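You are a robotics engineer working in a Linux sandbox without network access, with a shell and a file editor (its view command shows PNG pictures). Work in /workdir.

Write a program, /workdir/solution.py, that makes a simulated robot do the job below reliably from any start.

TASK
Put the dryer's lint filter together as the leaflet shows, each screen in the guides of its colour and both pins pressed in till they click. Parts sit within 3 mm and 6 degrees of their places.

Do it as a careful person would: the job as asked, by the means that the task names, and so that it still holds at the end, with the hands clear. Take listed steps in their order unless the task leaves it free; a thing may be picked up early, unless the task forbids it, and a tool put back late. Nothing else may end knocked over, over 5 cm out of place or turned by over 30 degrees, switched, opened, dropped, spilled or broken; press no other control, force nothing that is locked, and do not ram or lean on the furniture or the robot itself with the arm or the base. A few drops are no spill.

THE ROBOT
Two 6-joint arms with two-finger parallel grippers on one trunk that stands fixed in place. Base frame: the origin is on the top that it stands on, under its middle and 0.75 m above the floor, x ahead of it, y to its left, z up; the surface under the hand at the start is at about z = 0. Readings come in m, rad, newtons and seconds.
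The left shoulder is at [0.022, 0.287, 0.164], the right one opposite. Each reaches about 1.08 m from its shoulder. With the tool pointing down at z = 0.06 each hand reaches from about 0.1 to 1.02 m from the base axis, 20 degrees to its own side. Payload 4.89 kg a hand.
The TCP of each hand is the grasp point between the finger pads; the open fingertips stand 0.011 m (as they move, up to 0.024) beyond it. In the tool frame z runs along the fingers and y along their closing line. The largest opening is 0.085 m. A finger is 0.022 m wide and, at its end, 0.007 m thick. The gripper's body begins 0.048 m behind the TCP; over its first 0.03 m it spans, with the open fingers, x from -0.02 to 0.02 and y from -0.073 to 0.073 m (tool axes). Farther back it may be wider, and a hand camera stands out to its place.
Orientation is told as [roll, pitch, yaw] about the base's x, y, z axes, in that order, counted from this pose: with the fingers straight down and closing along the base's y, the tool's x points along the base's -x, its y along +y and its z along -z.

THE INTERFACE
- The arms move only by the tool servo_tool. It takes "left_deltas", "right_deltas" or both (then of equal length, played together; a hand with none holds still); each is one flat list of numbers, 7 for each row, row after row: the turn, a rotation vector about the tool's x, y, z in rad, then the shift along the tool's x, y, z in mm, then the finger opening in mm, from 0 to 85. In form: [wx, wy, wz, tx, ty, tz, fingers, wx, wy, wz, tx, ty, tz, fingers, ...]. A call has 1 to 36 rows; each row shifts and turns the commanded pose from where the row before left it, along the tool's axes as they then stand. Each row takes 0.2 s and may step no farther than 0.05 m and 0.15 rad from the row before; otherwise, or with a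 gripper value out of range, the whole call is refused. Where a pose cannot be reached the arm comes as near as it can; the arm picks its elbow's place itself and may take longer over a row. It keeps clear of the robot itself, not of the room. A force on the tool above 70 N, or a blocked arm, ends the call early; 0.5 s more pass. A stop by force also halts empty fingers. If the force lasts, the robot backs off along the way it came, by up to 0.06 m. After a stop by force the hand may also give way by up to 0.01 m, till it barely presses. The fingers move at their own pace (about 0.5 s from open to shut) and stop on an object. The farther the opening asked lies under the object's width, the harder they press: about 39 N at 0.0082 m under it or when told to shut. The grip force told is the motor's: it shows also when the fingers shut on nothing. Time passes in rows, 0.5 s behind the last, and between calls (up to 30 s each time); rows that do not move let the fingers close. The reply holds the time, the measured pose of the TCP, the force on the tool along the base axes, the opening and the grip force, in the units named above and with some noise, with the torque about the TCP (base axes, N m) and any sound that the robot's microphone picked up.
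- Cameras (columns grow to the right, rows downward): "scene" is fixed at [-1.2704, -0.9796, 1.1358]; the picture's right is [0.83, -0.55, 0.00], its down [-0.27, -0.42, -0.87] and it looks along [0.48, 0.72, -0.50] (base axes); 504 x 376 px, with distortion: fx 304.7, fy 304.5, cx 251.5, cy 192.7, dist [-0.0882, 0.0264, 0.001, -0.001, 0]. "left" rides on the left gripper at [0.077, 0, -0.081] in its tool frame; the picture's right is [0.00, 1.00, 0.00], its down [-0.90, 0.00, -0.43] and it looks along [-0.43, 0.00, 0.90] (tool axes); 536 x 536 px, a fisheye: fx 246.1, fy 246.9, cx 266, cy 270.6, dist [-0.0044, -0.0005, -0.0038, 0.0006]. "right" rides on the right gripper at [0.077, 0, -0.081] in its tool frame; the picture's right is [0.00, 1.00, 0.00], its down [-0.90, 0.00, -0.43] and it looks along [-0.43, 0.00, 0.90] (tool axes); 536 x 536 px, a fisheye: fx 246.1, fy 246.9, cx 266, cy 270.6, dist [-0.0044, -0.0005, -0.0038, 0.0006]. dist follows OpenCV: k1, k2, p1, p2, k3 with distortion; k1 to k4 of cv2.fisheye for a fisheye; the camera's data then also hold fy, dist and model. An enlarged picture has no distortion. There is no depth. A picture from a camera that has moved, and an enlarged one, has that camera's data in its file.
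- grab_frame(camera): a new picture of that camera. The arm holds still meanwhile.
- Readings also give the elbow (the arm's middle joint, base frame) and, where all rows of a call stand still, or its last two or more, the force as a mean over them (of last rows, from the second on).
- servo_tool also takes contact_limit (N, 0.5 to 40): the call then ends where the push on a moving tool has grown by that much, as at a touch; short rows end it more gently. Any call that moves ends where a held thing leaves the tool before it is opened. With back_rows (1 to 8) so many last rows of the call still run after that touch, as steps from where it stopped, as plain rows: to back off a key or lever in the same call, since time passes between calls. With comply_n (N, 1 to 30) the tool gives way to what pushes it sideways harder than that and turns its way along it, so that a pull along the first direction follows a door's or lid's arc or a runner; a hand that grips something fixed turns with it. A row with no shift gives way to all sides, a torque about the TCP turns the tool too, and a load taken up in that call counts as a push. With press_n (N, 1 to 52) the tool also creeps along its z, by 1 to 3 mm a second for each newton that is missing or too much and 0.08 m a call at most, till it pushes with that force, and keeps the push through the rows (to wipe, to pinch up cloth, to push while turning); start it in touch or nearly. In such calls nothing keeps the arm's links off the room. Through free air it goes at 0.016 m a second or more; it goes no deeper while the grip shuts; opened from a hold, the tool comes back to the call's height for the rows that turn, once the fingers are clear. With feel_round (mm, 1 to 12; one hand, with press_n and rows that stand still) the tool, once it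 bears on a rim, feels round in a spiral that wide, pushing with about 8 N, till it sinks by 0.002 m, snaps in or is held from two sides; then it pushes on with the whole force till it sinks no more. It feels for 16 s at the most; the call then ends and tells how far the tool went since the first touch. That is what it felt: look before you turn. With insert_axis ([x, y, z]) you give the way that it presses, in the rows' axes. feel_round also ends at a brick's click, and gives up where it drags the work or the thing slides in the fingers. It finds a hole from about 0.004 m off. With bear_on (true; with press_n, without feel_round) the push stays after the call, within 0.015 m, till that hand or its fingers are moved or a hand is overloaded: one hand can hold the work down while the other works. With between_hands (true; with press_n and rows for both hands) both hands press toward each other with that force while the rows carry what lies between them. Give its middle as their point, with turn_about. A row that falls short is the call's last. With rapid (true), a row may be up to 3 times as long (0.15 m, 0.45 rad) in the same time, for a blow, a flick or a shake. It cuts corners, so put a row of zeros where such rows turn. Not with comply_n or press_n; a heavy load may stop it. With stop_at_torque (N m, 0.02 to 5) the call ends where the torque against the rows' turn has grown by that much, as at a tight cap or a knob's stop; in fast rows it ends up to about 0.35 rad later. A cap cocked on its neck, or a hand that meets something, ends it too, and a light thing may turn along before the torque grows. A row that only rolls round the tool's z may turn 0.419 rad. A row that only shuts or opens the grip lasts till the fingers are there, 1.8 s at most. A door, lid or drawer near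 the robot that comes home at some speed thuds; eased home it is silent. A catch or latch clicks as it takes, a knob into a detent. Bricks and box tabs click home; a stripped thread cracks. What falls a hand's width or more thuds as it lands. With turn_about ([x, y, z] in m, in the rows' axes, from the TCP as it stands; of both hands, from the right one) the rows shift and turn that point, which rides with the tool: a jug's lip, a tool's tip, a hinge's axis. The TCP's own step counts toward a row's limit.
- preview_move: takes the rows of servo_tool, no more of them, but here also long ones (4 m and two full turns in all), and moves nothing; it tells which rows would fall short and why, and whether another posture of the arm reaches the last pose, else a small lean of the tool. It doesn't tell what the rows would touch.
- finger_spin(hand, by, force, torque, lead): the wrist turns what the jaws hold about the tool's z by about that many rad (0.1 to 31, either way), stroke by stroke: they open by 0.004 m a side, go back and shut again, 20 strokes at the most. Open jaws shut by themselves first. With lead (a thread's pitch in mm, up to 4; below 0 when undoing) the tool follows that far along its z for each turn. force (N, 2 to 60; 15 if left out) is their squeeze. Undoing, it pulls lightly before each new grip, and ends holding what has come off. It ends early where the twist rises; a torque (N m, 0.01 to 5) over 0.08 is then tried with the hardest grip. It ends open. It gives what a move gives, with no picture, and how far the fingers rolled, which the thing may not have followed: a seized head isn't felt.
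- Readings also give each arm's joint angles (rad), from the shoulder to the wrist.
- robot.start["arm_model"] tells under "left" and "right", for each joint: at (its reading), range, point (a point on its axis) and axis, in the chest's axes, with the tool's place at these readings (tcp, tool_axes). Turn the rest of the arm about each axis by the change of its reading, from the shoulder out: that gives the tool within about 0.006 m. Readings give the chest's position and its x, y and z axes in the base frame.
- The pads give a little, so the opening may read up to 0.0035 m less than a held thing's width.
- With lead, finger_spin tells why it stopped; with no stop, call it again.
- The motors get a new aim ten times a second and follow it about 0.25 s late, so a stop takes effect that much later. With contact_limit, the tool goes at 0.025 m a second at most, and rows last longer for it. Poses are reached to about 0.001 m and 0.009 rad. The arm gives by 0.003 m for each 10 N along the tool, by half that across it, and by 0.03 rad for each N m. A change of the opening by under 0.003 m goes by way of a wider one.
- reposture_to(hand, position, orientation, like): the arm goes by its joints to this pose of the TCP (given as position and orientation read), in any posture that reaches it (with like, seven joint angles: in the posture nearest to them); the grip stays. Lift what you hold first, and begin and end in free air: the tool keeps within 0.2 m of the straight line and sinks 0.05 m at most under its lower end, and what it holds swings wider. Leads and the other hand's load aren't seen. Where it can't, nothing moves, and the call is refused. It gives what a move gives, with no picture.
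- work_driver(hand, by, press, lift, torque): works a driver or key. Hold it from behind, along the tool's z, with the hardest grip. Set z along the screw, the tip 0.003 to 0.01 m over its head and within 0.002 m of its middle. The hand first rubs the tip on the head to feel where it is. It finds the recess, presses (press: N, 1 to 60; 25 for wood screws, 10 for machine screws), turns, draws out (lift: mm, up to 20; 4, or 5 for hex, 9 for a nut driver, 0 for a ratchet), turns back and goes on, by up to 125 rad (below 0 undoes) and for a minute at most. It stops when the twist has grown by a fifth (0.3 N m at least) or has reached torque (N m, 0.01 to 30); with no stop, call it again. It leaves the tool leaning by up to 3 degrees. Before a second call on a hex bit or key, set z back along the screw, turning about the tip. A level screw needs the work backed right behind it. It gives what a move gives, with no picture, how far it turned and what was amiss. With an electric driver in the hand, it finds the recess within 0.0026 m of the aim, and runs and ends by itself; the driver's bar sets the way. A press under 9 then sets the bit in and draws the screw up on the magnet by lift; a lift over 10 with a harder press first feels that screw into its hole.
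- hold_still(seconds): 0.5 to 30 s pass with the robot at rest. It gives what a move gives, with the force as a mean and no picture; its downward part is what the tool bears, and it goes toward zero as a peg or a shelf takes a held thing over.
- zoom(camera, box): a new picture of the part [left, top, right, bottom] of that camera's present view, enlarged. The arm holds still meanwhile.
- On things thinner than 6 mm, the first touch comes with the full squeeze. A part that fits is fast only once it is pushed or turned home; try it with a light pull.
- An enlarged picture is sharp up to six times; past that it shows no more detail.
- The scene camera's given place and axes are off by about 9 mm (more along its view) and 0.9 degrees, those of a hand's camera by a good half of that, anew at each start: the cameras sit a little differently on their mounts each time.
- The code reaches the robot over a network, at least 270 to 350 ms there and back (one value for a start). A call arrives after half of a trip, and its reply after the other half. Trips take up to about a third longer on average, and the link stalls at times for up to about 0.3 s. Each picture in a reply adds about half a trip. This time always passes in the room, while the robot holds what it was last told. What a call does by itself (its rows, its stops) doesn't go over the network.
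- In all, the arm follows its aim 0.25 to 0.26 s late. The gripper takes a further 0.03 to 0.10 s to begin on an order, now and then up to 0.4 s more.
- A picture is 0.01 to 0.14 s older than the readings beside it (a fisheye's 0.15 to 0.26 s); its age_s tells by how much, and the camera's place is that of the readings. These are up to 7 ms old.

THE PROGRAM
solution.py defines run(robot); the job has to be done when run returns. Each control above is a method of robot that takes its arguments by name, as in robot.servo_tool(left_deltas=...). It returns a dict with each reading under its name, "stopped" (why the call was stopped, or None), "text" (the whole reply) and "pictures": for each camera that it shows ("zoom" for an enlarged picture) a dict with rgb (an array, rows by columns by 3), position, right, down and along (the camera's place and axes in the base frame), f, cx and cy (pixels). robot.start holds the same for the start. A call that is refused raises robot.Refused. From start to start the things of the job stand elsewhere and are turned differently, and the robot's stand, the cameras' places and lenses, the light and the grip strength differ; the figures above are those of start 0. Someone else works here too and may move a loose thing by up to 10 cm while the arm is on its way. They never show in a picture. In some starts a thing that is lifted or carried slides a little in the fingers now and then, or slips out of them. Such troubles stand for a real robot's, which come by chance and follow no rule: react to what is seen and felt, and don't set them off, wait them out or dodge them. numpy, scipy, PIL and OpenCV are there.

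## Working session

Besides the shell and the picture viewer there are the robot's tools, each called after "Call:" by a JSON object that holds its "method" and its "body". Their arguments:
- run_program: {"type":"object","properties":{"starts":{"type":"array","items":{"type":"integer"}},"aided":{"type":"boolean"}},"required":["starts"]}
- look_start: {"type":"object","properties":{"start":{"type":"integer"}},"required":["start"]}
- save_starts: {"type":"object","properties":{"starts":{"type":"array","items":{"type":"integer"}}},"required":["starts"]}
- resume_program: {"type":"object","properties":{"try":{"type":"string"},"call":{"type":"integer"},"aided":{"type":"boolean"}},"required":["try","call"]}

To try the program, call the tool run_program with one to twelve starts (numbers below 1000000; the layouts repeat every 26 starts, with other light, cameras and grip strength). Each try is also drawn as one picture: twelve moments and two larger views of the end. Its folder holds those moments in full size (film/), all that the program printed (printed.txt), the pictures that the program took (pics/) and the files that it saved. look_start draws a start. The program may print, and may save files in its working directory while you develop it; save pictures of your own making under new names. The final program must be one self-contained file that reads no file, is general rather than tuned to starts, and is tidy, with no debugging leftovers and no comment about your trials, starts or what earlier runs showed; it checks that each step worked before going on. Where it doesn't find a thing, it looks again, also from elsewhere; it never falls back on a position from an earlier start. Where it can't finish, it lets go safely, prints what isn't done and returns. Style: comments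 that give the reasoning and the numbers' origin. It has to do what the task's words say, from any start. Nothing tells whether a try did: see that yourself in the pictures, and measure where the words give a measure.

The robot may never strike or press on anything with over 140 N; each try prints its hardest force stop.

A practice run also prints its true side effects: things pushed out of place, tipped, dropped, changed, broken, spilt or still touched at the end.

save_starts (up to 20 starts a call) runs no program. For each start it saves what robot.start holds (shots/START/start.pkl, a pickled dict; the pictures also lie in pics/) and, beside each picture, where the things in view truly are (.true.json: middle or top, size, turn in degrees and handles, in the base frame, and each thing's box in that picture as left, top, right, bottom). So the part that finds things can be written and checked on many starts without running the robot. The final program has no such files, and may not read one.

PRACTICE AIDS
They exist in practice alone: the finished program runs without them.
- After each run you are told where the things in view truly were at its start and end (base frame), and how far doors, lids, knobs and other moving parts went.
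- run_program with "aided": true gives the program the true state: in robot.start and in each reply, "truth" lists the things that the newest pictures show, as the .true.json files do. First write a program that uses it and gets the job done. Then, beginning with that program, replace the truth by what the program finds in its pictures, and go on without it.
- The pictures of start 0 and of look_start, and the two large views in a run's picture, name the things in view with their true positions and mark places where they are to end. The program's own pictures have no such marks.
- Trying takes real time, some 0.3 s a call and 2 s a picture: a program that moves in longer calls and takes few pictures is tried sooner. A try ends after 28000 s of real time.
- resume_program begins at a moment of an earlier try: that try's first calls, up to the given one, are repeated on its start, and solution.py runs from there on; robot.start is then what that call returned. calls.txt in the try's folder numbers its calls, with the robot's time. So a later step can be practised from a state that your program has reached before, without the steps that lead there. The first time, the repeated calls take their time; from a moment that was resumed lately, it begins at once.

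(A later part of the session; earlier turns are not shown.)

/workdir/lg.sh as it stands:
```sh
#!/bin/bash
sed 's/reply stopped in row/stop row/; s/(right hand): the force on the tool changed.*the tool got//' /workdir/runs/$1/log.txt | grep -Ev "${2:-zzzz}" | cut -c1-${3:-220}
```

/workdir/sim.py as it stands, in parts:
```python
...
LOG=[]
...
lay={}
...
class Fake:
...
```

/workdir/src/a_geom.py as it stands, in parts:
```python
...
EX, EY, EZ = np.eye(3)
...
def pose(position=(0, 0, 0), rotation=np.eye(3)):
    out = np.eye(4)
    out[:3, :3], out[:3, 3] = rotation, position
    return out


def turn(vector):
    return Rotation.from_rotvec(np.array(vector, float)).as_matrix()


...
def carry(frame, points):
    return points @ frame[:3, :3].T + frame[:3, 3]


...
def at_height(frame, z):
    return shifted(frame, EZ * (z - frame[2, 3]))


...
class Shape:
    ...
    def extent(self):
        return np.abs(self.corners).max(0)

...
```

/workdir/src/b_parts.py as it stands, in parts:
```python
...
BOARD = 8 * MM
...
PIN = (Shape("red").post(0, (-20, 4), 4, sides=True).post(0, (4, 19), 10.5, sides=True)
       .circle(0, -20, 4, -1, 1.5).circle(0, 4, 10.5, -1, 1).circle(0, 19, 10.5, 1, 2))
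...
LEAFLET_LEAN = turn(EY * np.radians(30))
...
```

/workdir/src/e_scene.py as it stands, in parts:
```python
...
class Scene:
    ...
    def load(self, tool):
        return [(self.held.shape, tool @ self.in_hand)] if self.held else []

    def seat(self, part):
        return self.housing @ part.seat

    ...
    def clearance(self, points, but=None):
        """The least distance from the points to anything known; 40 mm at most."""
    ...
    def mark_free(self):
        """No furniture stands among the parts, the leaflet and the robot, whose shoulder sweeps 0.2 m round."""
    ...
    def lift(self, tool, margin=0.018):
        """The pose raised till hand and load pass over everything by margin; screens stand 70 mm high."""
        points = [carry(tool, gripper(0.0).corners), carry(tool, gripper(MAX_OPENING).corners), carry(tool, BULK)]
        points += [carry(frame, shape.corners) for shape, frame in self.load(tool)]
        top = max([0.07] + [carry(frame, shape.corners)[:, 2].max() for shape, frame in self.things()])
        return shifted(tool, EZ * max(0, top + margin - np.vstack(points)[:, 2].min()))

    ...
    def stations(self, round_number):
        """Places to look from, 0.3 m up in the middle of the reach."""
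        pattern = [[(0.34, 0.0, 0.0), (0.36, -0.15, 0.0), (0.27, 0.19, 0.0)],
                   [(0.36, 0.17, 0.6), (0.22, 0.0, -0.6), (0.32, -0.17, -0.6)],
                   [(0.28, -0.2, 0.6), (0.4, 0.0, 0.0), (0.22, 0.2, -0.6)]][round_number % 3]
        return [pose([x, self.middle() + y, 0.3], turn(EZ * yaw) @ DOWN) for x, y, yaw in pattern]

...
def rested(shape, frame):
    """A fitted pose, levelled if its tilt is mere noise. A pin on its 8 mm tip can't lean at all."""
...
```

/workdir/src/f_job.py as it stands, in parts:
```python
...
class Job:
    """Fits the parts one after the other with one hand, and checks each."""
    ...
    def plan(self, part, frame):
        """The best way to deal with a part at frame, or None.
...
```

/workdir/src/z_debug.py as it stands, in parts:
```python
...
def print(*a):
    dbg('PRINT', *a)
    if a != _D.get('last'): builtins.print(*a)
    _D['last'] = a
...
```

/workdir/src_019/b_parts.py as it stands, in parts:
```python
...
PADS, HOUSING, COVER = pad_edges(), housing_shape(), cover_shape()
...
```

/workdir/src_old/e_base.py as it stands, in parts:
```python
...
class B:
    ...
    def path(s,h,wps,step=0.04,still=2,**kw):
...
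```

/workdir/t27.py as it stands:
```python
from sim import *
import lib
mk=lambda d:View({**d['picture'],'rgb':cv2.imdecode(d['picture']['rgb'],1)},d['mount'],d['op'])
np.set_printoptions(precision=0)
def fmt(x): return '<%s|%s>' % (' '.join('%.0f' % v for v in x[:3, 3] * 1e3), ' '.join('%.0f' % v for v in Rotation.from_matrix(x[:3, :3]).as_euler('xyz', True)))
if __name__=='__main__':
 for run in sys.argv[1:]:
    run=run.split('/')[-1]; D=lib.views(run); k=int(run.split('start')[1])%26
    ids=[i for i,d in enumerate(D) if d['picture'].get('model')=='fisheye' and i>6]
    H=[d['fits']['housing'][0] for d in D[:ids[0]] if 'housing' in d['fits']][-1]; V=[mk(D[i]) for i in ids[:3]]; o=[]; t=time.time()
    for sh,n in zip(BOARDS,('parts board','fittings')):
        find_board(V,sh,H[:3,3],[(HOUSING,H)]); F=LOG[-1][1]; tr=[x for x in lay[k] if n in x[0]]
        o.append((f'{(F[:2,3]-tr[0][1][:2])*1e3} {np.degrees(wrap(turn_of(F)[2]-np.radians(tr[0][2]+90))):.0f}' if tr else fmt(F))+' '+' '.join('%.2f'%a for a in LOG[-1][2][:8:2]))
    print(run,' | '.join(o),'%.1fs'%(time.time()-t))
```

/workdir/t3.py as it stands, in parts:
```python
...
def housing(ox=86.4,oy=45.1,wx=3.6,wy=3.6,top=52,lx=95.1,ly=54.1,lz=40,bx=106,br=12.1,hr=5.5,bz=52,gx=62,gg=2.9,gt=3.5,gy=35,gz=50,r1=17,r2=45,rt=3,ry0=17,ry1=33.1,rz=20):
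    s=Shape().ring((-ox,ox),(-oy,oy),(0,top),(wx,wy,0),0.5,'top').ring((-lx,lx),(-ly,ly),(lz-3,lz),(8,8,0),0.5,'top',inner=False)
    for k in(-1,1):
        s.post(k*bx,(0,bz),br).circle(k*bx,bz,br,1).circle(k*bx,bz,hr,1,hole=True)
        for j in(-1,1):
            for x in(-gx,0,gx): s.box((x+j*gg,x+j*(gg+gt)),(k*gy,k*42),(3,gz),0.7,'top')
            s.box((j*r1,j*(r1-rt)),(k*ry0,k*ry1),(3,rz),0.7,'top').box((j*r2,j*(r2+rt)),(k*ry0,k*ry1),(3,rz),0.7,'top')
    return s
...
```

Call:
{"method": "run_program", "body": {"starts": [71,357,201,128,116,154]}}

```text
start 71: the program ran to its end; ended at 1062 s after 821 calls; force stops 0; side effects: none; picture: runs/030_start71/film.png
truly, at the start (base frame, m): filter housing middle [0.242, -0.019, 0.026], turned -166.0 degrees; orange mesh screen middle [0.327, 0.197, 0.039], turned -88.0 degrees; green mesh screen middle [0.323, 0.307, 0.039], turned -88.0 degrees; purple mesh screen middle [0.325, 0.252, 0.039], turned -88.0 degrees; filter foam block middle [0.208, 0.311, 0.038], turned -88.0 degrees; filter foam block middle [0.131, 0.123, 0.03], turned 9.0 degrees; seal frame middle [0.194, -0.251, 0.023], turned -90.0 degrees; filter cover middle [0.324, -0.25, 0.032], turned -90.0 degrees; locking pin middle [0.084, 0.087, 0.02], turned 4.0 degrees; locking pin middle [0.103, 0.211, 0.02], turned 154.0 degrees; lint filter leaflet middle [0.51, 0.015, 0.133], turned -89.0 degrees; cream trolley middle [0.361, 0.646, 0.382], turned -95.0 degrees; trolley castor middle [0.53, 0.544, 0.028], turned to -78.2 degrees (shut 0.0, open 360.0); trolley wheel middle [0.529, 0.549, 0.015], turned to 22.2 degrees (shut 0.0, open 360.0); yellow toy chick middle [0.616, 0.341, 0.025], turned -84.0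 degrees; purple toy tulip middle [0.652, 0.349, 0.021], turned -96.0 degrees
truly, at the end (base frame, m): filter housing middle [0.243, -0.019, 0.026], turned -166.0 degrees; orange mesh screen middle [0.302, -0.005, 0.038], turned 14.0 degrees; green mesh screen middle [0.243, -0.018, 0.038], turned -166.0 degrees; purple mesh screen middle [0.185, -0.034, 0.038], turned 14.0 degrees; filter foam block middle [0.213, -0.026, 0.037], turned 14.0 degrees; filter foam block middle [0.271, -0.011, 0.037], turned 14.0 degrees; seal frame middle [0.242, -0.019, 0.043], turned 14.0 degrees; filter cover middle [0.244, -0.019, 0.07], turned -166.0 degrees; locking pin middle [0.346, 0.006, 0.048], turned 158.0 degrees; locking pin middle [0.082, -0.013, 0.02], turned 64.0 degrees; lint filter fittings board middle [0.258, -0.251, 0.01], turned -90.0 degrees; top white drawer unit drawer middle [0.119, -0.17, -0.111], slid to 0.0 (shut 0.0, open 0.475); lint filter parts board middle [0.27, 0.25, 0.017], turned -88.0 degrees; lint filter leaflet middle [0.51, 0.015, 0.133], turned -89.0 degrees
truly, parts that move: trolley castor turns from 0 (shut) to 360 (open) degrees: -78.2 at the start, -78.2 to 71.6 on the way, 71.6 at the end; trolley wheel turns from 0 (shut) to 360 (open) degrees: 22.2 at the start, 22.2 to 70.1 on the way, 70.1 at the end; top white drawer unit drawer slides from 0 (shut) to 475 (open) mm: 0 at the start, 0 to 0 on the way, 0 at the end; second white drawer unit drawer slides from 0 (shut) to 475 (open) mm: 0 at the start, 0 to 0 on the way, 0 at the end; trolley castor turns from 0 (shut) to 360 (open) degrees: 71.6 at the start, 71.6 to 71.6 on the way, 71.6 at the end; trolley castor turns from 0 (shut) to 360 (open) degrees: -78.2 at the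 start, -78.2 to -78.2 on the way, -78.2 at the end; trolley wheel turns from 0 (shut) to 360 (open) degrees: 70.1 at the start, 70.1 to 70.1 on the way, 70.1 at the end; trolley wheel turns from 0 (shut) to 360 (open) degrees: 22.2 at the start, 22.2 to 22.2 on the way, 22.2 at the end
the hand didn't arrive (stopped in row 20 (right hand): the held thing left the tool; the commanded pose is now the measured one); looking again
the pin slipped out; looking again
no way to take the pin; looking again
not fitted: pin

start 357: the program ran to its end; ended at 653 s after 453 calls; force stops 0; side effects: none; picture: runs/030_start357/film.png
truly, at the start (base frame, m): filter housing middle [0.242, -0.019, 0.026], turned -166.0 degrees; orange mesh screen middle [0.327, 0.197, 0.039], turned -88.0 degrees; green mesh screen middle [0.323, 0.307, 0.039], turned -88.0 degrees; purple mesh screen middle [0.325, 0.252, 0.039], turned -88.0 degrees; filter foam block middle [0.208, 0.311, 0.038], turned -88.0 degrees; filter foam block middle [0.131, 0.123, 0.03], turned 9.0 degrees; seal frame middle [0.194, -0.251, 0.023], turned -90.0 degrees; filter cover middle [0.324, -0.25, 0.032], turned -90.0 degrees; locking pin middle [0.084, 0.087, 0.02], turned 4.0 degrees; locking pin middle [0.103, 0.211, 0.02], turned 154.0 degrees; trolley castor middle [0.53, 0.544, 0.028], turned to -78.2 degrees (shut 0.0, open 360.0); yellow toy chick middle [0.616, 0.341, 0.025], turned -84.0 degrees; trolley wheel middle [0.529, 0.549, 0.015], turned to 22.2 degrees (shut 0.0, open 360.0); purple toy tulip middle [0.652, 0.349, 0.021], turned -96.0 degrees; toy panda middle [0.635, 0.272, 0.05], turned -119.0 degrees; cream trolley middle [0.361, 0.646, 0.382], turned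 -95.0 degrees
truly, at the end (base frame, m): filter housing middle [0.241, -0.018, 0.026], turned -166.0 degrees; orange mesh screen middle [0.299, -0.004, 0.038], turned 14.0 degrees; green mesh screen middle [0.241, -0.018, 0.038], turned -166.0 degrees; purple mesh screen middle [0.183, -0.032, 0.038], turned -166.0 degrees; filter foam block middle [0.211, -0.025, 0.037], turned -166.0 degrees; seal frame middle [0.24, -0.018, 0.043], turned 14.0 degrees; filter cover middle [0.242, -0.017, 0.07], turned -166.0 degrees; locking pin middle [0.344, 0.007, 0.048], turned 159.0 degrees; locking pin middle [0.138, -0.043, 0.048], turned 43.0 degrees; lint filter fittings board middle [0.258, -0.251, 0.01], turned -90.0 degrees; top white drawer unit drawer middle [0.119, -0.17, -0.111], slid to 0.0 (shut 0.0, open 0.475); lint filter leaflet middle [0.51, 0.015, 0.133], turned -89.0 degrees; lint filter parts board middle [0.27, 0.25, 0.017], turned -88.0 degrees
truly, parts that move: trolley castor turns from 0 (shut) to 360 (open) degrees: -78.2 at the start, -78.2 to 71.6 on the way, 71.6 at the end; trolley wheel turns from 0 (shut) to 360 (open) degrees: 22.2 at the start, 22.2 to 70.1 on the way, 70.1 at the end; top white drawer unit drawer slides from 0 (shut) to 475 (open) mm: 0 at the start, 0 to 0 on the way, 0 at the end; second white drawer unit drawer slides from 0 (shut) to 475 (open) mm: 0 at the start, 0 to 0 on the way, 0 at the end; trolley castor turns from 0 (shut) to 360 (open) degrees: 71.6 at the start, 71.6 to 71.6 on the way, 71.6 at the end; trolley castor turns from 0 (shut) to 360 (open) degrees: -78.2 at the start, -78.2 to -78.2 on the way, -78.2 at the end; trolley wheel turns from 0 (shut) to 360 (open) degrees: 70.1 at the start, 70.1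 to 70.1 on the way, 70.1 at the end; trolley wheel turns from 0 (shut) to 360 (open) degrees: 22.2 at the start, 22.2 to 22.2 on the way, 22.2 at the end
the filter is together

start 201: the program ran to its end; ended at 672 s after 467 calls; force stops 0; side effects: none; picture: runs/030_start201/film.png
truly, at the start (base frame, m): filter housing middle [0.242, -0.019, 0.026], turned -166.0 degrees; orange mesh screen middle [0.327, 0.197, 0.039], turned -88.0 degrees; green mesh screen middle [0.323, 0.307, 0.039], turned -88.0 degrees; purple mesh screen middle [0.325, 0.252, 0.039], turned -88.0 degrees; filter foam block middle [0.208, 0.311, 0.038], turned -88.0 degrees; filter foam block middle [0.131, 0.123, 0.03], turned 9.0 degrees; seal frame middle [0.194, -0.251, 0.023], turned -90.0 degrees; filter cover middle [0.324, -0.25, 0.032], turned -90.0 degrees; locking pin middle [0.084, 0.087, 0.02], turned 4.0 degrees; locking pin middle [0.103, 0.211, 0.02], turned 154.0 degrees; cream trolley middle [0.361, 0.646, 0.382], turned -95.0 degrees; trolley castor middle [0.53, 0.544, 0.028], turned to -78.2 degrees (shut 0.0, open 360.0); yellow toy chick middle [0.616, 0.341, 0.025], turned -84.0 degrees; lint filter leaflet middle [0.51, 0.015, 0.133], turned -89.0 degrees; toy panda middle [0.635, 0.272, 0.05], turned -119.0 degrees; trolley wheel middle [0.529, 0.549, 0.015], turned to 22.2 degrees (shut 0.0, open 360.0)
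truly, at the end (base frame, m): filter housing middle [0.241, -0.02, 0.026], turned -166.0 degrees; orange mesh screen middle [0.299, -0.005, 0.038], turned 14.0 degrees; green mesh screen middle [0.24, -0.02, 0.038], turned -166.0 degrees; purple mesh screen middle [0.183, -0.035, 0.038], turned -166.0 degrees; filter foam block middle [0.211, -0.028, 0.037], turned -166.0 degrees; filter foam block middle [0.269, -0.013, 0.037], turned -166.0 degrees; seal frame middle [0.24, -0.021, 0.043], turned 14.0 degrees; filter cover middle [0.241, -0.02, 0.07], turned 14.0 degrees; locking pin middle [0.344, 0.006, 0.048], turned 157.0 degrees; locking pin middle [0.138, -0.046, 0.048], turned 50.0 degrees; lint filter fittings board middle [0.258, -0.251, 0.01], turned -90.0 degrees; top white drawer unit drawer middle [0.119, -0.17, -0.111], slid to 0.0 (shut 0.0, open 0.475); lint filter leaflet middle [0.51, 0.015, 0.133], turned -89.0 degrees; lint filter parts board middle [0.27, 0.25, 0.017], turned -88.0 degrees
truly, parts that move: trolley castor turns from 0 (shut) to 360 (open) degrees: -78.2 at the start, -78.2 to 71.6 on the way, 71.6 at the end; trolley wheel turns from 0 (shut) to 360 (open) degrees: 22.2 at the start, 22.2 to 70.1 on the way, 70.1 at the end; top white drawer unit drawer slides from 0 (shut) to 475 (open) mm: 0 at the start, 0 to 0 on the way, 0 at the end; second white drawer unit drawer slides from 0 (shut) to 475 (open) mm: 0 at the start, 0 to 0 on the way, 0 at the end; trolley castor turns from 0 (shut) to 360 (open) degrees: 71.6 at the start, 71.6 to 71.6 on the way, 71.6 at the end; trolley castor turns from 0 (shut) to 360 (open) degrees: -78.2 at the start, -78.2 to -78.2 on the way, -78.2 at the end; trolley wheel turns from 0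 (shut) to 360 (open) degrees: 70.1 at the start, 70.1 to 70.1 on the way, 70.1 at the end; trolley wheel turns from 0 (shut) to 360 (open) degrees: 22.2 at the start, 22.2 to 22.2 on the way, 22.2 at the end
the filter is together

start 128: the program ran to its end; ended at 820 s after 627 calls; force stops 0; side effects: none; picture: runs/030_start128/film.png
truly, at the start (base frame, m): filter housing middle [0.278, -0.376, 0.026], turned -49.0 degrees; orange mesh screen middle [0.365, -0.202, 0.039], turned -90.0 degrees; green mesh screen middle [0.365, -0.092, 0.039], turned -90.0 degrees; purple mesh screen middle [0.365, -0.147, 0.039], turned -90.0 degrees; filter foam block middle [0.09, -0.077, 0.03], turned -49.0 degrees; filter foam block middle [0.026, -0.256, 0.03], turned -166.0 degrees; seal frame middle [0.261, -0.654, 0.023], turned -90.0 degrees; filter cover middle [0.391, -0.654, 0.032], turned -90.0 degrees; locking pin middle [0.449, -0.061, 0.02], turned 67.0 degrees; small spray bottle trigger middle [0.57, 0.419, 0.18], turned to -0.0 degrees (shut 0.0, open 20.0); iron plug middle [0.738, 0.49, 0.18], turned -90.0 degrees; small spray bottle middle [0.58, 0.39, 0.112], turned -70.0 degrees; lint filter leaflet middle [0.56, -0.382, 0.133], turned -90.0 degrees; iron cord middle [0.696, 0.539, 0.036]; toy panda middle [0.69, -0.115, 0.05], turned -90.0 degrees; pen pot middle [0.67, 0.31, 0.049], turned -90.0 degrees
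truly, at the end (base frame, m): filter housing middle [0.28, -0.379, 0.026], turned -49.0 degrees; seal frame middle [0.281, -0.379, 0.043], turned 131.0 degrees; filter cover middle [0.28, -0.379, 0.07], turned -49.0 degrees; locking pin middle [0.211, -0.298, 0.048], turned 157.0 degrees; locking pin middle [0.349, -0.459, 0.048], turned -33.0 degrees; lint filter leaflet middle [0.56, -0.382, 0.133], turned -90.0 degrees; lint filter fittings board middle [0.325, -0.654, 0.01], turned -90.0 degrees; lint filter parts board middle [0.31, -0.149, 0.017], turned -90.0 degrees; top white drawer unit drawer middle [0.169, -0.57, -0.111], slid to 0.0 (shut 0.0, open 0.475)
truly, parts that move: small spray bottle trigger turns from 0 (shut) to 20 (open) degrees: -0 at the start, -0 to -0 on the way, -0 at the end; trolley wheel turns from 0 (shut) to 360 (open) degrees: 31.9 at the start, 31.9 to 31.9 on the way, 31.9 at the end; trolley castor turns from 0 (shut) to 360 (open) degrees: -10.2 at the start, -10.2 to -10.2 on the way, -10.2 at the end; top white drawer unit drawer slides from 0 (shut) to 475 (open) mm: 0 at the start, 0 to 0 on the way, 0 at the end; right white cupboard door turns from 0 (shut) to 108 (open) degrees: 0 at the start, 0 to 0 on the way, 0 at the end; trolley castor turns from 0 (shut) to 360 (open) degrees: -10.2 at the start, -10.2 to -10.2 on the way, -10.2 at the end; trolley wheel turns from 0 (shut) to 360 (open) degrees: 31.9 at the start, 31.9 to 31.9 on the way, 31.9 at the end; trolley castor turns from 0 (shut) to 360 (open) degrees: -20.9 at the start, -20.9 to -20.9 on the way, -20.9 at the end
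the filter is together

start 116: the program ran to its end; ended at 675 s after 469 calls; force stops 0; side effects: none; picture: runs/030_start116/film.png
truly, at the start (base frame, m): filter housing middle [0.31, -0.029, 0.026], turned -172.0 degrees; orange mesh screen middle [0.368, 0.155, 0.039], turned -87.0 degrees; green mesh screen middle [0.362, 0.265, 0.039], turned -87.0 degrees; purple mesh screen middle [0.365, 0.21, 0.039], turned -87.0 degrees; filter foam block middle [0.264, 0.298, 0.037], turned 42.0 degrees; filter foam block middle [0.088, 0.158, 0.03], turned -49.0 degrees; seal frame middle [0.252, -0.326, 0.023], turned -87.0 degrees; filter cover middle [0.382, -0.32, 0.032], turned -87.0 degrees; locking pin middle [0.14, -0.097, 0.02], turned 175.0 degrees; locking pin middle [0.143, -0.017, 0.02], turned 155.0 degrees; lint filter leaflet middle [0.56, -0.032, 0.133], turned -90.0 degrees; cream trolley middle [0.488, 0.475, 0.382], turned -90.0 degrees; lint filter parts board middle [0.31, 0.207, 0.017], turned -87.0 degrees; lint filter fittings board middle [0.316, -0.323, 0.01], turned -87.0 degrees; trolley castor middle [0.307, 0.383, 0.028], turned to 0.0 degrees (shut 0.0, open 360.0); trolley wheel middle [0.302, 0.383, 0.015], turned to 0.0 degrees (shut 0.0, open 360.0)
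truly, at the end (base frame, m): filter housing middle [0.309, -0.031, 0.026], turned -172.0 degrees; orange mesh screen middle [0.369, -0.023, 0.038], turned 8.0 degrees; green mesh screen middle [0.31, -0.031, 0.038], turned 8.0 degrees; purple mesh screen middle [0.25, -0.039, 0.038], turned -172.0 degrees; filter foam block middle [0.28, -0.036, 0.037], turned -172.0 degrees; filter foam block middle [0.338, -0.027, 0.037], turned -172.0 degrees; seal frame middle [0.31, -0.031, 0.043], turned -172.0 degrees; filter cover middle [0.31, -0.031, 0.07], turned 8.0 degrees; locking pin middle [0.204, -0.045, 0.048], turned -96.0 degrees; locking pin middle [0.414, -0.016, 0.048], turned -132.0 degrees; lint filter parts board middle [0.31, 0.206, 0.017], turned -87.0 degrees; lint filter leaflet middle [0.56, -0.032, 0.133], turned -90.0 degrees; lint filter fittings board middle [0.316, -0.323, 0.01], turned -87.0 degrees; top white drawer unit drawer middle [0.169, -0.22, -0.111], slid to 0.0 (shut 0.0, open 0.475)
truly, parts that move: trolley castor turns from 0 (shut) to 360 (open) degrees: 0 at the start, 0 to 0 on the way, 0 at the end; trolley wheel turns from 0 (shut) to 360 (open) degrees: 0 at the start, 0 to 0 on the way, 0 at the end; top white drawer unit drawer slides from 0 (shut) to 475 (open) mm: 0 at the start, 0 to 0 on the way, 0 at the end; right white cupboard door turns from 0 (shut) to 108 (open) degrees: 0 at the start, 0 to 0 on the way, 0 at the end; second white drawer unit drawer slides from 0 (shut) to 475 (open) mm: 0 at the start, 0 to 0 on the way, 0 at the end; trolley castor turns from 0 (shut) to 360 (open) degrees: 0 at the start, 0 to 0 on the way, 0 at the end; trolley wheel turns from 0 (shut) to 360 (open) degrees: 0 at the start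, 0 to 0 on the way, 0 at the end; trolley castor turns from 0 (shut) to 360 (open) degrees: 0 at the start, 0 to 0 on the way, 0 at the end
the filter is together

start 154: the program ran to its end; ended at 849 s after 623 calls; force stops 0; side effects: none; picture: runs/030_start154/film.png
truly, at the start (base frame, m): filter housing middle [0.278, -0.376, 0.026], turned -49.0 degrees; orange mesh screen middle [0.365, -0.202, 0.039], turned -90.0 degrees; green mesh screen middle [0.365, -0.092, 0.039], turned -90.0 degrees; purple mesh screen middle [0.365, -0.147, 0.039], turned -90.0 degrees; filter foam block middle [0.09, -0.077, 0.03], turned -49.0 degrees; filter foam block middle [0.026, -0.256, 0.03], turned -166.0 degrees; seal frame middle [0.261, -0.654, 0.023], turned -90.0 degrees; filter cover middle [0.391, -0.654, 0.032], turned -90.0 degrees; locking pin middle [0.449, -0.061, 0.02], turned 67.0 degrees; small spray bottle trigger middle [0.57, 0.419, 0.18], turned to -0.0 degrees (shut 0.0, open 20.0); iron plug middle [0.738, 0.49, 0.18], turned -90.0 degrees; small spray bottle middle [0.58, 0.39, 0.112], turned -70.0 degrees; lint filter leaflet middle [0.56, -0.382, 0.133], turned -90.0 degrees; iron cord middle [0.696, 0.539, 0.036]; pen pot middle [0.67, 0.31, 0.049], turned -90.0 degrees; iron heat dial middle [0.625, 0.735, 0.084], turned to 0.0 degrees (shut 0.0, open 270.0)
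truly, at the end (base frame, m): filter housing middle [0.278, -0.377, 0.026], turned -51.0 degrees; seal frame middle [0.279, -0.378, 0.043], turned -51.0 degrees; filter cover middle [0.278, -0.377, 0.07], turned -51.0 degrees; locking pin middle [0.211, -0.295, 0.048], turned 174.0 degrees; locking pin middle [0.345, -0.459, 0.048], turned -61.0 degrees; lint filter leaflet middle [0.56, -0.382, 0.133], turned -90.0 degrees; lint filter fittings board middle [0.325, -0.654, 0.01], turned -90.0 degrees; lint filter parts board middle [0.31, -0.147, 0.017], turned -90.0 degrees; top white drawer unit drawer middle [0.169, -0.57, -0.111], slid to 0.0 (shut 0.0, open 0.475)
truly, parts that move: small spray bottle trigger turns from 0 (shut) to 20 (open) degrees: -0 at the start, -0 to -0 on the way, -0 at the end; iron heat dial turns from 0 (shut) to 270 (open) degrees: 0 at the start, 0 to 0 on the way, 0 at the end; trolley castor turns from 0 (shut) to 360 (open) degrees: 10.9 at the start, -10.2 to 10.9 on the way, -10.2 at the end; trolley wheel turns from 0 (shut) to 360 (open) degrees: 37.1 at the start, 31.9 to 37.1 on the way, 31.9 at the end; top white drawer unit drawer slides from 0 (shut) to 475 (open) mm: 0 at the start, 0 to 0 on the way, 0 at the end; right white cupboard door turns from 0 (shut) to 108 (open) degrees: 0 at the start, 0 to 0 on the way, 0 at the end; trolley castor turns from 0 (shut) to 360 (open) degrees: -10.2 at the start, -10.2 to -10.2 on the way, -10.2 at the end; trolley castor turns from 0 (shut) to 360 (open) degrees: -20.9 at the start, -20.9 to -20.9 on the way, -20.9 at the end
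the hand didn't arrive (stopped in row 31 (right hand): the held thing left the tool; the commanded pose is now the measured one); looking again
the filter is together
```

```bash
cd /workdir && grep -l "leant" runs/030*/log.txt; ./lg.sh 030_start71 'survey|board|follow|truth|preview' 200 | sed -n '/seated cover/,$p' | head -40; python3 - <<'E'
import pickle,numpy as np
from scipy.spatial.transform import Rotation
P,st=pickle.load(open('runs/030_start71/path.pkl','rb'))
def f(x): return '<%s|%s>' % (' '.join('%.0f' % v for v in x[:3, 3] * 1e3), ' '.join('%.0f' % v for v in Rotation.from_matrix(x[:3, :3]).as_euler('xyz', True)))
for t,s,ps,op,h in P:
    if h and h[0]=='red' and t>600: print('%.1f'%t,len(ps),f(ps[0]),f(ps[-1]))
E
grep -h "held thing left" runs/0[12]*/log.txt runs/03*/log.txt | sed 's/(right hand).*one//' | cut -c1-150
```

```text
504.3 v63 c355 seated cover [-1.12 -0.02 0.05 4.65 2.52 -2.57] 0.938 (0.938 0.552 0.938 0.919 0.934 0.943)
504.3 v63 c364 plan 1.27 (0.021 <82.3 87.4 50.3|-180.0 0.0 33.0> None)
518.2 v65 c370 inspect pin <84.3 88.1 21.9|2.6 3.9 39.9> 0.696 0.756
518.2 v65 c377 plan 1.01 (0.021 <84.3 88.1 51.4|-180.0 0.0 39.8> None)
537.2 v65 c383 gripped 0.0206 [-0.07 0.21 0.82 0.00 -0.00 -0.42]
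549.1 v66 c389 hold [-0.07 -0.03 1.68 -2.87 -1.93 0.02] (0.829 0.829) 0.0206 
553.7 v68 c392 hold [-0.06 -0.07 1.61 -0.83 -1.93 0.02] (0.771 0.771) 0.0206 
564.6 v69 c398   stop row 7  <346.4 6.0 86.9|-180.0 0.2 -166.4> [0.70 -0.70 -2.20] [0.00 -0.07 -0.01]
564.6 v69 c398 lowered 7.04 0 [0.00 0.00] [0.04 0.26 -7.04 -1.97 4.60 2.28]
567.0 v69 c399   reply heard: snap <345.9 6.3 80.1|179.9 0.4 -166.3> [-4.70 -2.20 21] [-0.06 0.03 0.01]
567.0 v69 c399 pushed <346.2 6.6 48.2|0.2 -0.5 13.7> [-4.70 -2.20 21]
579.6 v71 c407 seated pin [0.05 -0.07 1.11 -1.00 3.41 -0.14] 0.926 (0.926 0.821 0.308 0.231 0.0732)
579.6 v71 c416 plan 0.87 (0.021 <98.0 214.9 49.0|-180.0 -0.0 116.4> None)
593.0 v73 c422 inspect pin <102.6 211.5 21.1|0.0 -1.2 177.4> 0.878 0.886
593.0 v73 c429 plan 0.841 (0.021 <102.6 211.5 50.6|-180.0 -0.0 117.4> None)
612.3 v73 c435 gripped 0.021 [-0.76 -0.05 -0.07 -4.04 1.28 -1.82]
619.5 v73 c439   reply heard: thud / stopped in row 20 (right hand): the held thing left the tool; the commanded pose is now the measured one <179.3 120.2 162.0|179.6 -0.2 -167.3> [0.40 -0.50 -0.10] [
619.5 v73 c439 PRINT the hand didn't arrive (stopped in row 20 (right hand): the held thing left the tool; the commanded pose is now the measured one); looking again
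634.3 v76 c468 plan 9.23 (0.021 <196.4 171.5 36.4|-180.0 0.0 -122.5> <129.4 122.7 10.5|180.0 -90.0 0.0>)
657.1 v78 c474 inspect pin <191.6 162.2 18.9|159.2 -86.9 78.1> 0.912 0.905
657.1 v78 c491 plan 9.13 (0.021 <198.0 172.2 36.7|180.0 -2.9 -122.7> <129.4 122.7 10.5|180.0 -90.0 0.0>)
683.4 v78 c497 gripped 0.0206 [0.12 0.23 0.57 0.74 -0.48 -5.11]
687.6 v78 c500   stop row 8 (right hand): the held thing left the tool; the commanded pose is now the measured one <196.9 157.7 141.7|-179.6 -1.6 -140.7> [0.10 0.50 -0.30] [0.01 -0.03 -0.04]
687.6 v78 c500 PRINT the pin slipped out; looking again
703.7 v81 c525 plan inf None
703.7 v81 c534 plan 1.94 (0.021 <79.6 -11.9 57.4|180.0 0.0 0.0> None)
734.0 v83 c540 inspect pin <82.4 -11.6 20.5|179.9 -0.6 96.4> 0.781 0.694
734.0 v83 c554 plan inf None
734.0 v83 c554 PRINT no way to take the pin; looking again
766.2 v86 c578 plan inf None
766.2 v86 c587 plan 1.99 (0.021 <80.1 -12.5 57.4|180.0 0.0 -15.0> None)
797.2 v88 c593 inspect pin <82.7 -11.5 20.7|180.0 -0.5 95.8> 0.77 0.681
797.2 v88 c607 plan inf None
797.2 v88 c607 PRINT no way to take the pin; looking again
828.0 v91 c631 plan inf None
828.0 v91 c640 plan 1.94 (0.021 <80.2 -12.1 57.4|180.0 0.0 0.0> None)
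859.6 v93 c646 inspect pin <82.0 -11.5 19.7|-179.6 0.3 -56.6> 0.791 0.673
859.6 v93 c660 plan inf None
859.6 v93 c660 PRINT no way to take the pin; looking again
889.2 v96 c684 plan inf None
613.9 2 <102 212 50|-180 0 117> <102 212 80|-180 0 117>
619.5 2 <103 211 80|-180 0 117> <179 120 162|180 -0 -167>
685.0 2 <198 172 37|-180 -3 -123> <198 172 67|-180 -3 -123>
687.6 2 <197 173 66|-180 -3 -123> <197 158 142|-180 -2 -141>
390.7 v59 c259   reply stopped in row 4  <391.0 -247.6 95.0|179.8 -14.8 -90.0> [0.40 -0.30 -0.10] [0.05 0.00 -0.01]
437.1 v59 c332   reply stopped in row 8  <269.3 -178.8 144.6|180.0 -0.6 -89.4> [-0.40 -0.20 0.20] [-0.03 0.02 -0.01]
437.1 v59 c332 PRINT the hand didn't arrive (stopped in row 8 ); looking again
552.9 v69 c403   reply heard: thud / stopped in row 11  <181.6 12.4 159.9|-179.9 0.0 -20.1> [0.60 -0.30 -0.90] [-0.01 0.00 0.01]
552.9 v69 c403 PRINT the hand didn't arrive (stopped in row 11 ); looking again
806.6 v76 c572   reply stopped in row 7  <143.3 199.2 22.0|-174.3 -47.4 -26.9> [0.10 -0.20 0.10] [-0.03 -0.02 0.01]
849.5 v78 c608   reply heard: thud / stopped in row 18  <236.1 23.4 156.3|146.3 16.3 -131.6> [0.00 -0.70 0.40] [-0.02 0.05 0.04]
849.5 v78 c608 PRINT the hand didn't arrive (stopped in row 18 ); looking again
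719.4 v70 c518   reply stopped in row 7  <279.4 181.4 31.0|179.1 16.8 85.9> [0.30 -0.40 -0.10] [-0.01 -0.01 -0.01]
940.4 v97 c689   reply stopped in row 4  <390.9 -253.6 93.3|-179.9 -0.4 -89.8> [0.30 0.80 0.70] [0.02 0.01 0.02]
504.2 v42 c501   reply stopped in row 4  <240.9 177.2 58.5|177.7 24.3 101.2> [0.60 -0.20 0.70] [0.02 0.01 -0.01]
1160.0 v100 c982   reply stopped in row 4  <260.3 -164.8 73.4|179.8 0.2 -0.2> [-0.20 0.40 0.70] [0.02 -0.01 -0.02]
409.1 v46 c329   reply stopped in row 7  <262.7 -196.1 156.9|179.8 0.3 -179.9> [0.00 0.30 -0.20] [0.01 0.01 0.05]
409.1 v46 c329 PRINT the hand didn't arrive (stopped in row 7 ); looking again
461.5 v59 c320   reply stopped in row 7  <296.3 -193.9 142.5|180.0 0.3 90.8> [0.60 0.20 -1.00] [0.01 -0.02 0.00]
461.5 v59 c320 PRINT the hand didn't arrive (stopped in row 7 ); looking again
489.7 v59 c327   reply stopped in row 11  <208.3 -87.0 112.0|179.5 -0.8 -151.6> [0.10 0.60 -0.40] [0.00 0.04 -0.05]
489.7 v59 c327 PRINT the hand didn't arrive (stopped in row 11 ); looking again
1057.4 v107 c652   reply stopped in row 15  <250.3 -62.7 154.2|179.8 0.2 172.8> [0.10 0.00 -0.60] [0.00 0.00 0.00]
1186.7 v120 c741   reply stopped in row 1  <349.1 110.2 145.2|180.0 0.2 -110.3> [0.00 0.80 0.40] [0.00 -0.02 0.03]
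620.4 v51 c730   reply stopped in row 4  <248.8 134.9 47.5|179.9 -34.9 -75.0> [-0.40 0.00 -0.70] [0.02 -0.02 0.02]
537.3 v55 c432   reply stopped in row 6  <318.9 304.7 26.5|180.0 0.0 176.3> [0.10 0.30 1.20] [-0.01 -0.03 -0.02]
837.2 v97 c522   reply stopped in row 7  <274.7 206.9 30.8|175.4 -27.4 -91.6> [0.10 0.20 -0.10] [-0.02 -0.01 0.01]
222.2 v27 c140   reply stopped in row 1  <364.9 198.7 107.8|-179.5 -0.2 0.2> [-0.80 0.20 -0.80] [-0.02 0.05 0.01]
426.8 v48 c285   reply stopped in row 1  <364.4 251.7 108.2|-179.9 0.0 0.5> [0.10 0.10 0.00] [-0.01 0.03 0.03]
426.8 v48 c285 PRINT the hand didn't arrive (stopped in row 1 ); looking again
650.2 v74 c450   reply stopped in row 12  <251.6 -149.9 142.5|-179.8 -0.3 -110.6> [-0.30 -0.40 0.50] [0.00 0.03 -0.02]
1093.2 v107 c919   reply heard: thud / stopped in row 14  <226.7 144.6 139.0|179.8 0.0 -111.6> [-0.60 -0.60 -0.60] [-0.01 -0.04 0.02]
293.9 v32 c184   reply stopped in row 1  <355.8 209.0 108.1|173.5 0.1 176.0> [0.30 0.00 0.10] [0.01 0.01 0.00]
293.9 v32 c184 PRINT the hand didn't arrive (stopped in row 1 ); looking again
794.9 v90 c536   reply stopped in row 8  <244.7 -154.7 167.4|173.2 -10.2 113.8> [0.50 1.00 -0.40] [0.02 0.00 -0.01]
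794.9 v90 c536 PRINT the hand didn't arrive (stopped in row 8 ); looking again
223.9 v27 c135   reply stopped in row 13  <283.0 74.2 157.6|179.9 -0.3 172.7> [-0.50 -0.30 0.30] [-0.01 0.02 0.01]
223.9 v27 c135 PRINT the hand didn't arrive (stopped in row 13 ); looking again
508.9 v57 c390   reply stopped in row 31  <333.7 -495.7 123.1|-177.3 1.4 -177.0> [-0.30 0.50 -0.10] [0.01 0.01 -0.02]
508.9 v57 c390 PRINT the hand didn't arrive (stopped in row 31 ); looking again
619.5 v73 c439   reply heard: thud / stopped in row 20  <179.3 120.2 162.0|179.6 -0.2 -167.3> [0.40 -0.50 -0.10] [0.01 0.01 0.01]
619.5 v73 c439 PRINT the hand didn't arrive (stopped in row 20 ); looking again
687.6 v78 c500   reply stopped in row 8  <196.9 157.7 141.7|-179.6 -1.6 -140.7> [0.10 0.50 -0.30] [0.01 -0.03 -0.04]
```

```bash
cd /workdir && nproc; cat t32.py | head -50; cat t29.py | head -30; cat dr.py
```

```text
2
from t30 import *
for run,first,n in (('024_start60',121,6),('024_start62',84,6),('024_start56',98,6),('021_start58',114,6),('021_start58',119,6),('024_start57',96,5)):
    sc,V,p=setup(run,first,n); start,end=trail(run,p.name); t=time.time()
    p.trail=[at_height(nudged(start, gap(start, end) * k / 4), 0.03) for k in (4, 3, 2, 1)]; sc.find(p,V)
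    print(run,first,fmt(end),' '.join(fmt(f)+'%.2f'%a for f,a in LOG[-1][2]),'%.0fs'%(time.time()-t))
from t27 import *
CASES=[('024_start60',121),('024_start60',124),('024_start60',127),('024_start62',84),('024_start62',87),('024_start62',90),('024_start56',98),('024_start56',101),('024_start56',104),('021_start58',114),('021_start58',119),('021_start58',122),('021_start39',104),('021_start39',109),('021_start44',119)]
def setup(run,first,n=6):
    D=lib.views(run); sc=Job(Fake()).scene
    sc.housing=[d['fits']['housing'][0] for d in D[:first] if 'housing' in d['fits']][-1]; V=[mk(D[i]) for i in range(first,first+3)]; assert all(v.fisheye for v in V),(run,first)
    for q in sc.parts[:n]: q.frame,q.placed=sc.seat(q),True
    return sc,V,sc.parts[n]
if __name__=='__main__':
  for run,first in CASES[:9]:
    sc,V,p=setup(run,first); print(run,first)
    for z in (BOARD,0.045):
        print('  ',z,' | '.join(' '.join('%.0f,%.0f'%tuple(f[:2,3]*1e3) for f in sweep(v,COVER,z,.029,sc.housing[:3,3],.5)) for v in V))
import sys,re,glob
for f in sorted(glob.glob(f'runs/{sys.argv[1]}*/log.txt')):
    print(f.split('/')[1]); cur=None; out=[]; ok=[]
    for l in open(f):
        t=l.split()
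        if len(t)<4: continue
        if t[3]=='DROP': cur=[t[1],t[4]]; out.append(cur); first=True
        elif cur and t[3]=='survey' and first: m=re.search(r'<(.*?)> ([\d.]+)',l); cur.append(re.sub(r'\.\d','',m[1])+' '+m[2][:3] if m else 'none'); first=False
        elif cur and t[3]=='PRINT' and 'test drop' not in l and 'together' not in l: cur.append(t[1]+':'+''.join(w[:4] for w in t[4:-2] if w not in ('the','is','in','at','for','a'))[:22] if t[4]!='SKIPPED' else 'SKIP')
    for c in out:
        if len(c)>3: print('  ',' '.join(c))
        else: ok.append(c[1][:2]+('^' if len(c)>2 and c[2]!='none' and max(abs((float(x)+90)%180-90) for x in c[2].split('|')[1].split()[:2])>20 else ''))
    print('   ok:',' '.join(ok))
```

```bash
cd /workdir && cat > t40.py <<'E'
# random dropped poses: is there a plan that ends in the seat?
from sim import *
from multiprocessing import Pool
import warnings; warnings.simplefilter('ignore')
def fmt(x): return '<%s|%s>' % (' '.join('%.0f' % v for v in x[:3, 3] * 1e3), ' '.join('%.0f' % v for v in Rotation.from_matrix(x[:3, :3]).as_euler('xyz', True)))
def world(k,n):
    job=Job(Fake()); sc=job.scene; L=lay[k]; get=lambda n:[x for x in L if n in x[0]]
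    F=lambda x:pose(x[1],turn(EZ*np.radians(x[2]))@turn(EY*np.radians(90 if x[3]>45 else 0)))
    sc.housing=at_height(F(get('housing')[0]),0); lf=get('leaflet')[0]
    sc.leaflet=pose([*lf[1][:2],0],turn(EZ*np.radians(lf[2]+90)))@pose([-.0965,0,0],LEAFLET_LEAN); used=[]
    for p in sc.parts:
        c=[x for x in get(p.name.split()[0]) if not any(x is u for u in used)]
        c.sort(key=lambda x:np.linalg.norm(x[1]-sc.housing[:3,3]))
        if c: used.append(c[0]); p.home=p.frame=F(c[0]) if p.shape is not COVER else at_height(F(c[0]),BOARD)
    x=get('purple mesh')[0]; sc.boards[RACKS]=pose([*x[1][:2],0],turn(EZ*np.radians(x[2]+90)))@pose([-.055,0,0])
    x=get('filter cover')[0]; sc.boards[RAILS]=pose([*x[1][:2],0],turn(EZ*np.radians(x[2]+90)))@pose([-.065,0,0])
    sc.mark_free(); job.arm.tool=sc.stations(0)[0]
    for q in sc.parts[:n]: q.frame,q.placed=sc.seat(q),True
    return job,sc.parts[n]
def sample(seed,ns):
    rnd=np.random.default_rng(seed)
    while True:
        k=int(rnd.integers(26)); job,p=world(k,int(rnd.choice(ns))); sc=job.scene
        if p.home is not None: break
    while True:
        s=rnd.uniform()**2; xy=(1-s)*p.home[:2,3]+s*sc.seat(p)[:2,3]+rnd.normal(0,.05,2); yaw=turn(EZ*rnd.uniform(0,6.3))
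        head=p.shape is PIN and rnd.uniform()<.3
        base=pose(EZ*.019,turn(EX*np.pi)) if head else pose(EZ*p.shape.extent[0],turn(EY*-np.pi/2))
        for z in (0,BOARD):
            f=pose([*xy,z],yaw)@base
            if xy[0]>0 and sc.clearance(carry(f,p.shape.edges[:,:3]),p)>.0005 and (z==0 or sc.clearance(np.array([[*xy,.004]]),p)<0): p.frame=f; return k,job,p,head
def one(a):
    k,job,p,head=sample(*a); out=[]; f0=p.frame; t=time.time()
    for _ in range(4):
        w=job.plan(p,p.frame); out.append(LOG[-1][1])
        if w is None or w[2] is None: break
        p.frame=rested(p.shape,w[2]); job.arm.tool=job.scene.lift(w[2]@w[0].tool)
    return a[0],k,head,fmt(f0),out,w is not None and w[2] is None,time.time()-t
if __name__=='__main__':
    ns=eval(sys.argv[1]); seeds=eval(sys.argv[2])
    with Pool(2) as P: R=P.map(one,[(s,ns) for s in seeds],1)
    for r in R:
        if not r[5] or r[4][0]>20 or len(seeds)<30: print(r[:4],np.round(r[4],1),r[5])
    print('fail',sum(not r[5] for r in R),'of',len(R),'stages',np.bincount([len(r[4]) for r in R if r[5]]),'t',max(r[6] for r in R))
E
OMP_NUM_THREADS=1 OPENBLAS_NUM_THREADS=1 timeout 575 python3 t40.py "(7,8)" "range(120)"
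```

```text
(7, 17, True, '<266 4 19|180 0 109>') [inf] False
(10, 20, True, '<197 116 19|180 0 -175>') [inf] False
(11, 3, False, '<207 63 10|53 -90 0>') [31.  29.7 19.3  0.9] True
(15, 18, False, '<308 151 10|53 -90 0>') [inf] False
(16, 14, True, '<421 349 19|180 0 -136>') [inf] False
(18, 23, False, '<169 -38 10|-10 -90 0>') [inf] False
(20, 23, True, '<224 70 19|180 0 148>') [inf] False
(21, 7, True, '<333 181 27|180 0 -116>') [34.  20.7  1. ] True
(25, 13, True, '<142 -149 19|180 0 1>') [inf] False
(26, 14, False, '<327 351 11|-162 -90 0>') [inf] False
(28, 17, False, '<278 -27 11|18 -90 0>') [inf] False
(31, 14, True, '<436 293 19|-180 0 -115>') [inf] False
(35, 2, True, '<404 127 19|180 0 35>') [inf] False
(38, 6, False, '<294 53 10|102 -90 0>') [inf] False
(41, 17, False, '<291 88 10|-54 -90 0>') [inf] False
(42, 2, False, '<123 92 10|163 -90 0>') [29.5 21.6  1. ] True
(43, 13, False, '<286 32 10|163 -90 0>') [inf] False
(47, 2, False, '<136 197 10|65 -90 0>') [21.1  1. ] True
(48, 3, False, '<152 146 10|-124 -90 0>') [25.  1.] True
(50, 20, False, '<268 121 10|96 -90 0>') [29.2 20.9  1. ] True
(51, 9, True, '<183 312 19|-180 0 -76>') [inf] False
(53, 19, True, '<323 101 19|180 0 -82>') [inf] False
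(56, 9, True, '<256 333 19|180 0 -164>') [inf] False
(58, 13, True, '<163 10 19|180 0 -55>') [inf] False
(59, 20, False, '<174 217 10|-23 -90 0>') [20.6  1. ] True
(61, 10, True, '<108 -70 19|180 0 -126>') [inf] False
(63, 11, True, '<193 -93 19|180 0 72>') [inf] False
(64, 13, True, '<201 216 19|180 0 -50>') [inf] False
(66, 6, True, '<340 130 19|180 0 -169>') [inf] False
(67, 20, False, '<376 19 10|-144 -90 0>') [inf] False
(68, 12, True, '<164 -91 19|180 0 64>') [inf] False
(74, 5, False, '<371 334 19|-13 -90 0>') [25.6] True
(78, 19, True, '<113 139 19|180 0 -46>') [inf] False
(79, 2, True, '<180 187 19|180 0 32>') [inf] False
(80, 23, True, '<256 178 19|180 0 -149>') [inf] False
(83, 19, True, '<82 106 19|180 0 124>') [inf] False
(85, 18, True, '<432 48 19|-180 0 -170>') [inf] False
(86, 4, True, '<220 83 19|180 0 53>') [inf] False
(87, 16, False, '<353 443 10|-41 -90 0>') [28.4  3.9] True
(88, 13, True, '<180 61 19|180 0 -121>') [inf] False
(90, 17, True, '<211 113 19|-180 0 -109>') [inf] False
(91, 19, True, '<93 49 19|180 0 -153>') [inf] False
(94, 1, True, '<295 158 19|180 0 119>') [inf] False
(99, 19, True, '<147 56 19|180 0 -155>') [inf] False
(105, 7, False, '<323 91 10|117 -90 0>') [21.3  1. ] True
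(106, 14, True, '<431 334 19|-180 0 118>') [inf] False
(107, 2, True, '<150 256 19|180 0 177>') [inf] False
(108, 0, True, '<414 4 19|180 0 87>') [inf] False
(109, 14, True, '<435 347 19|180 0 -40>') [inf] False
(111, 12, True, '<157 -50 19|-180 0 -83>') [inf] False
(114, 4, True, '<401 82 19|180 0 39>') [inf] False
(118, 10, True, '<368 -10 19|180 0 -169>') [inf] False
(119, 11, True, '<177 70 19|-180 0 -87>') [inf] False
fail 43 of 120 stages [ 0 19 54  3  1] t 25.108689785003662
```

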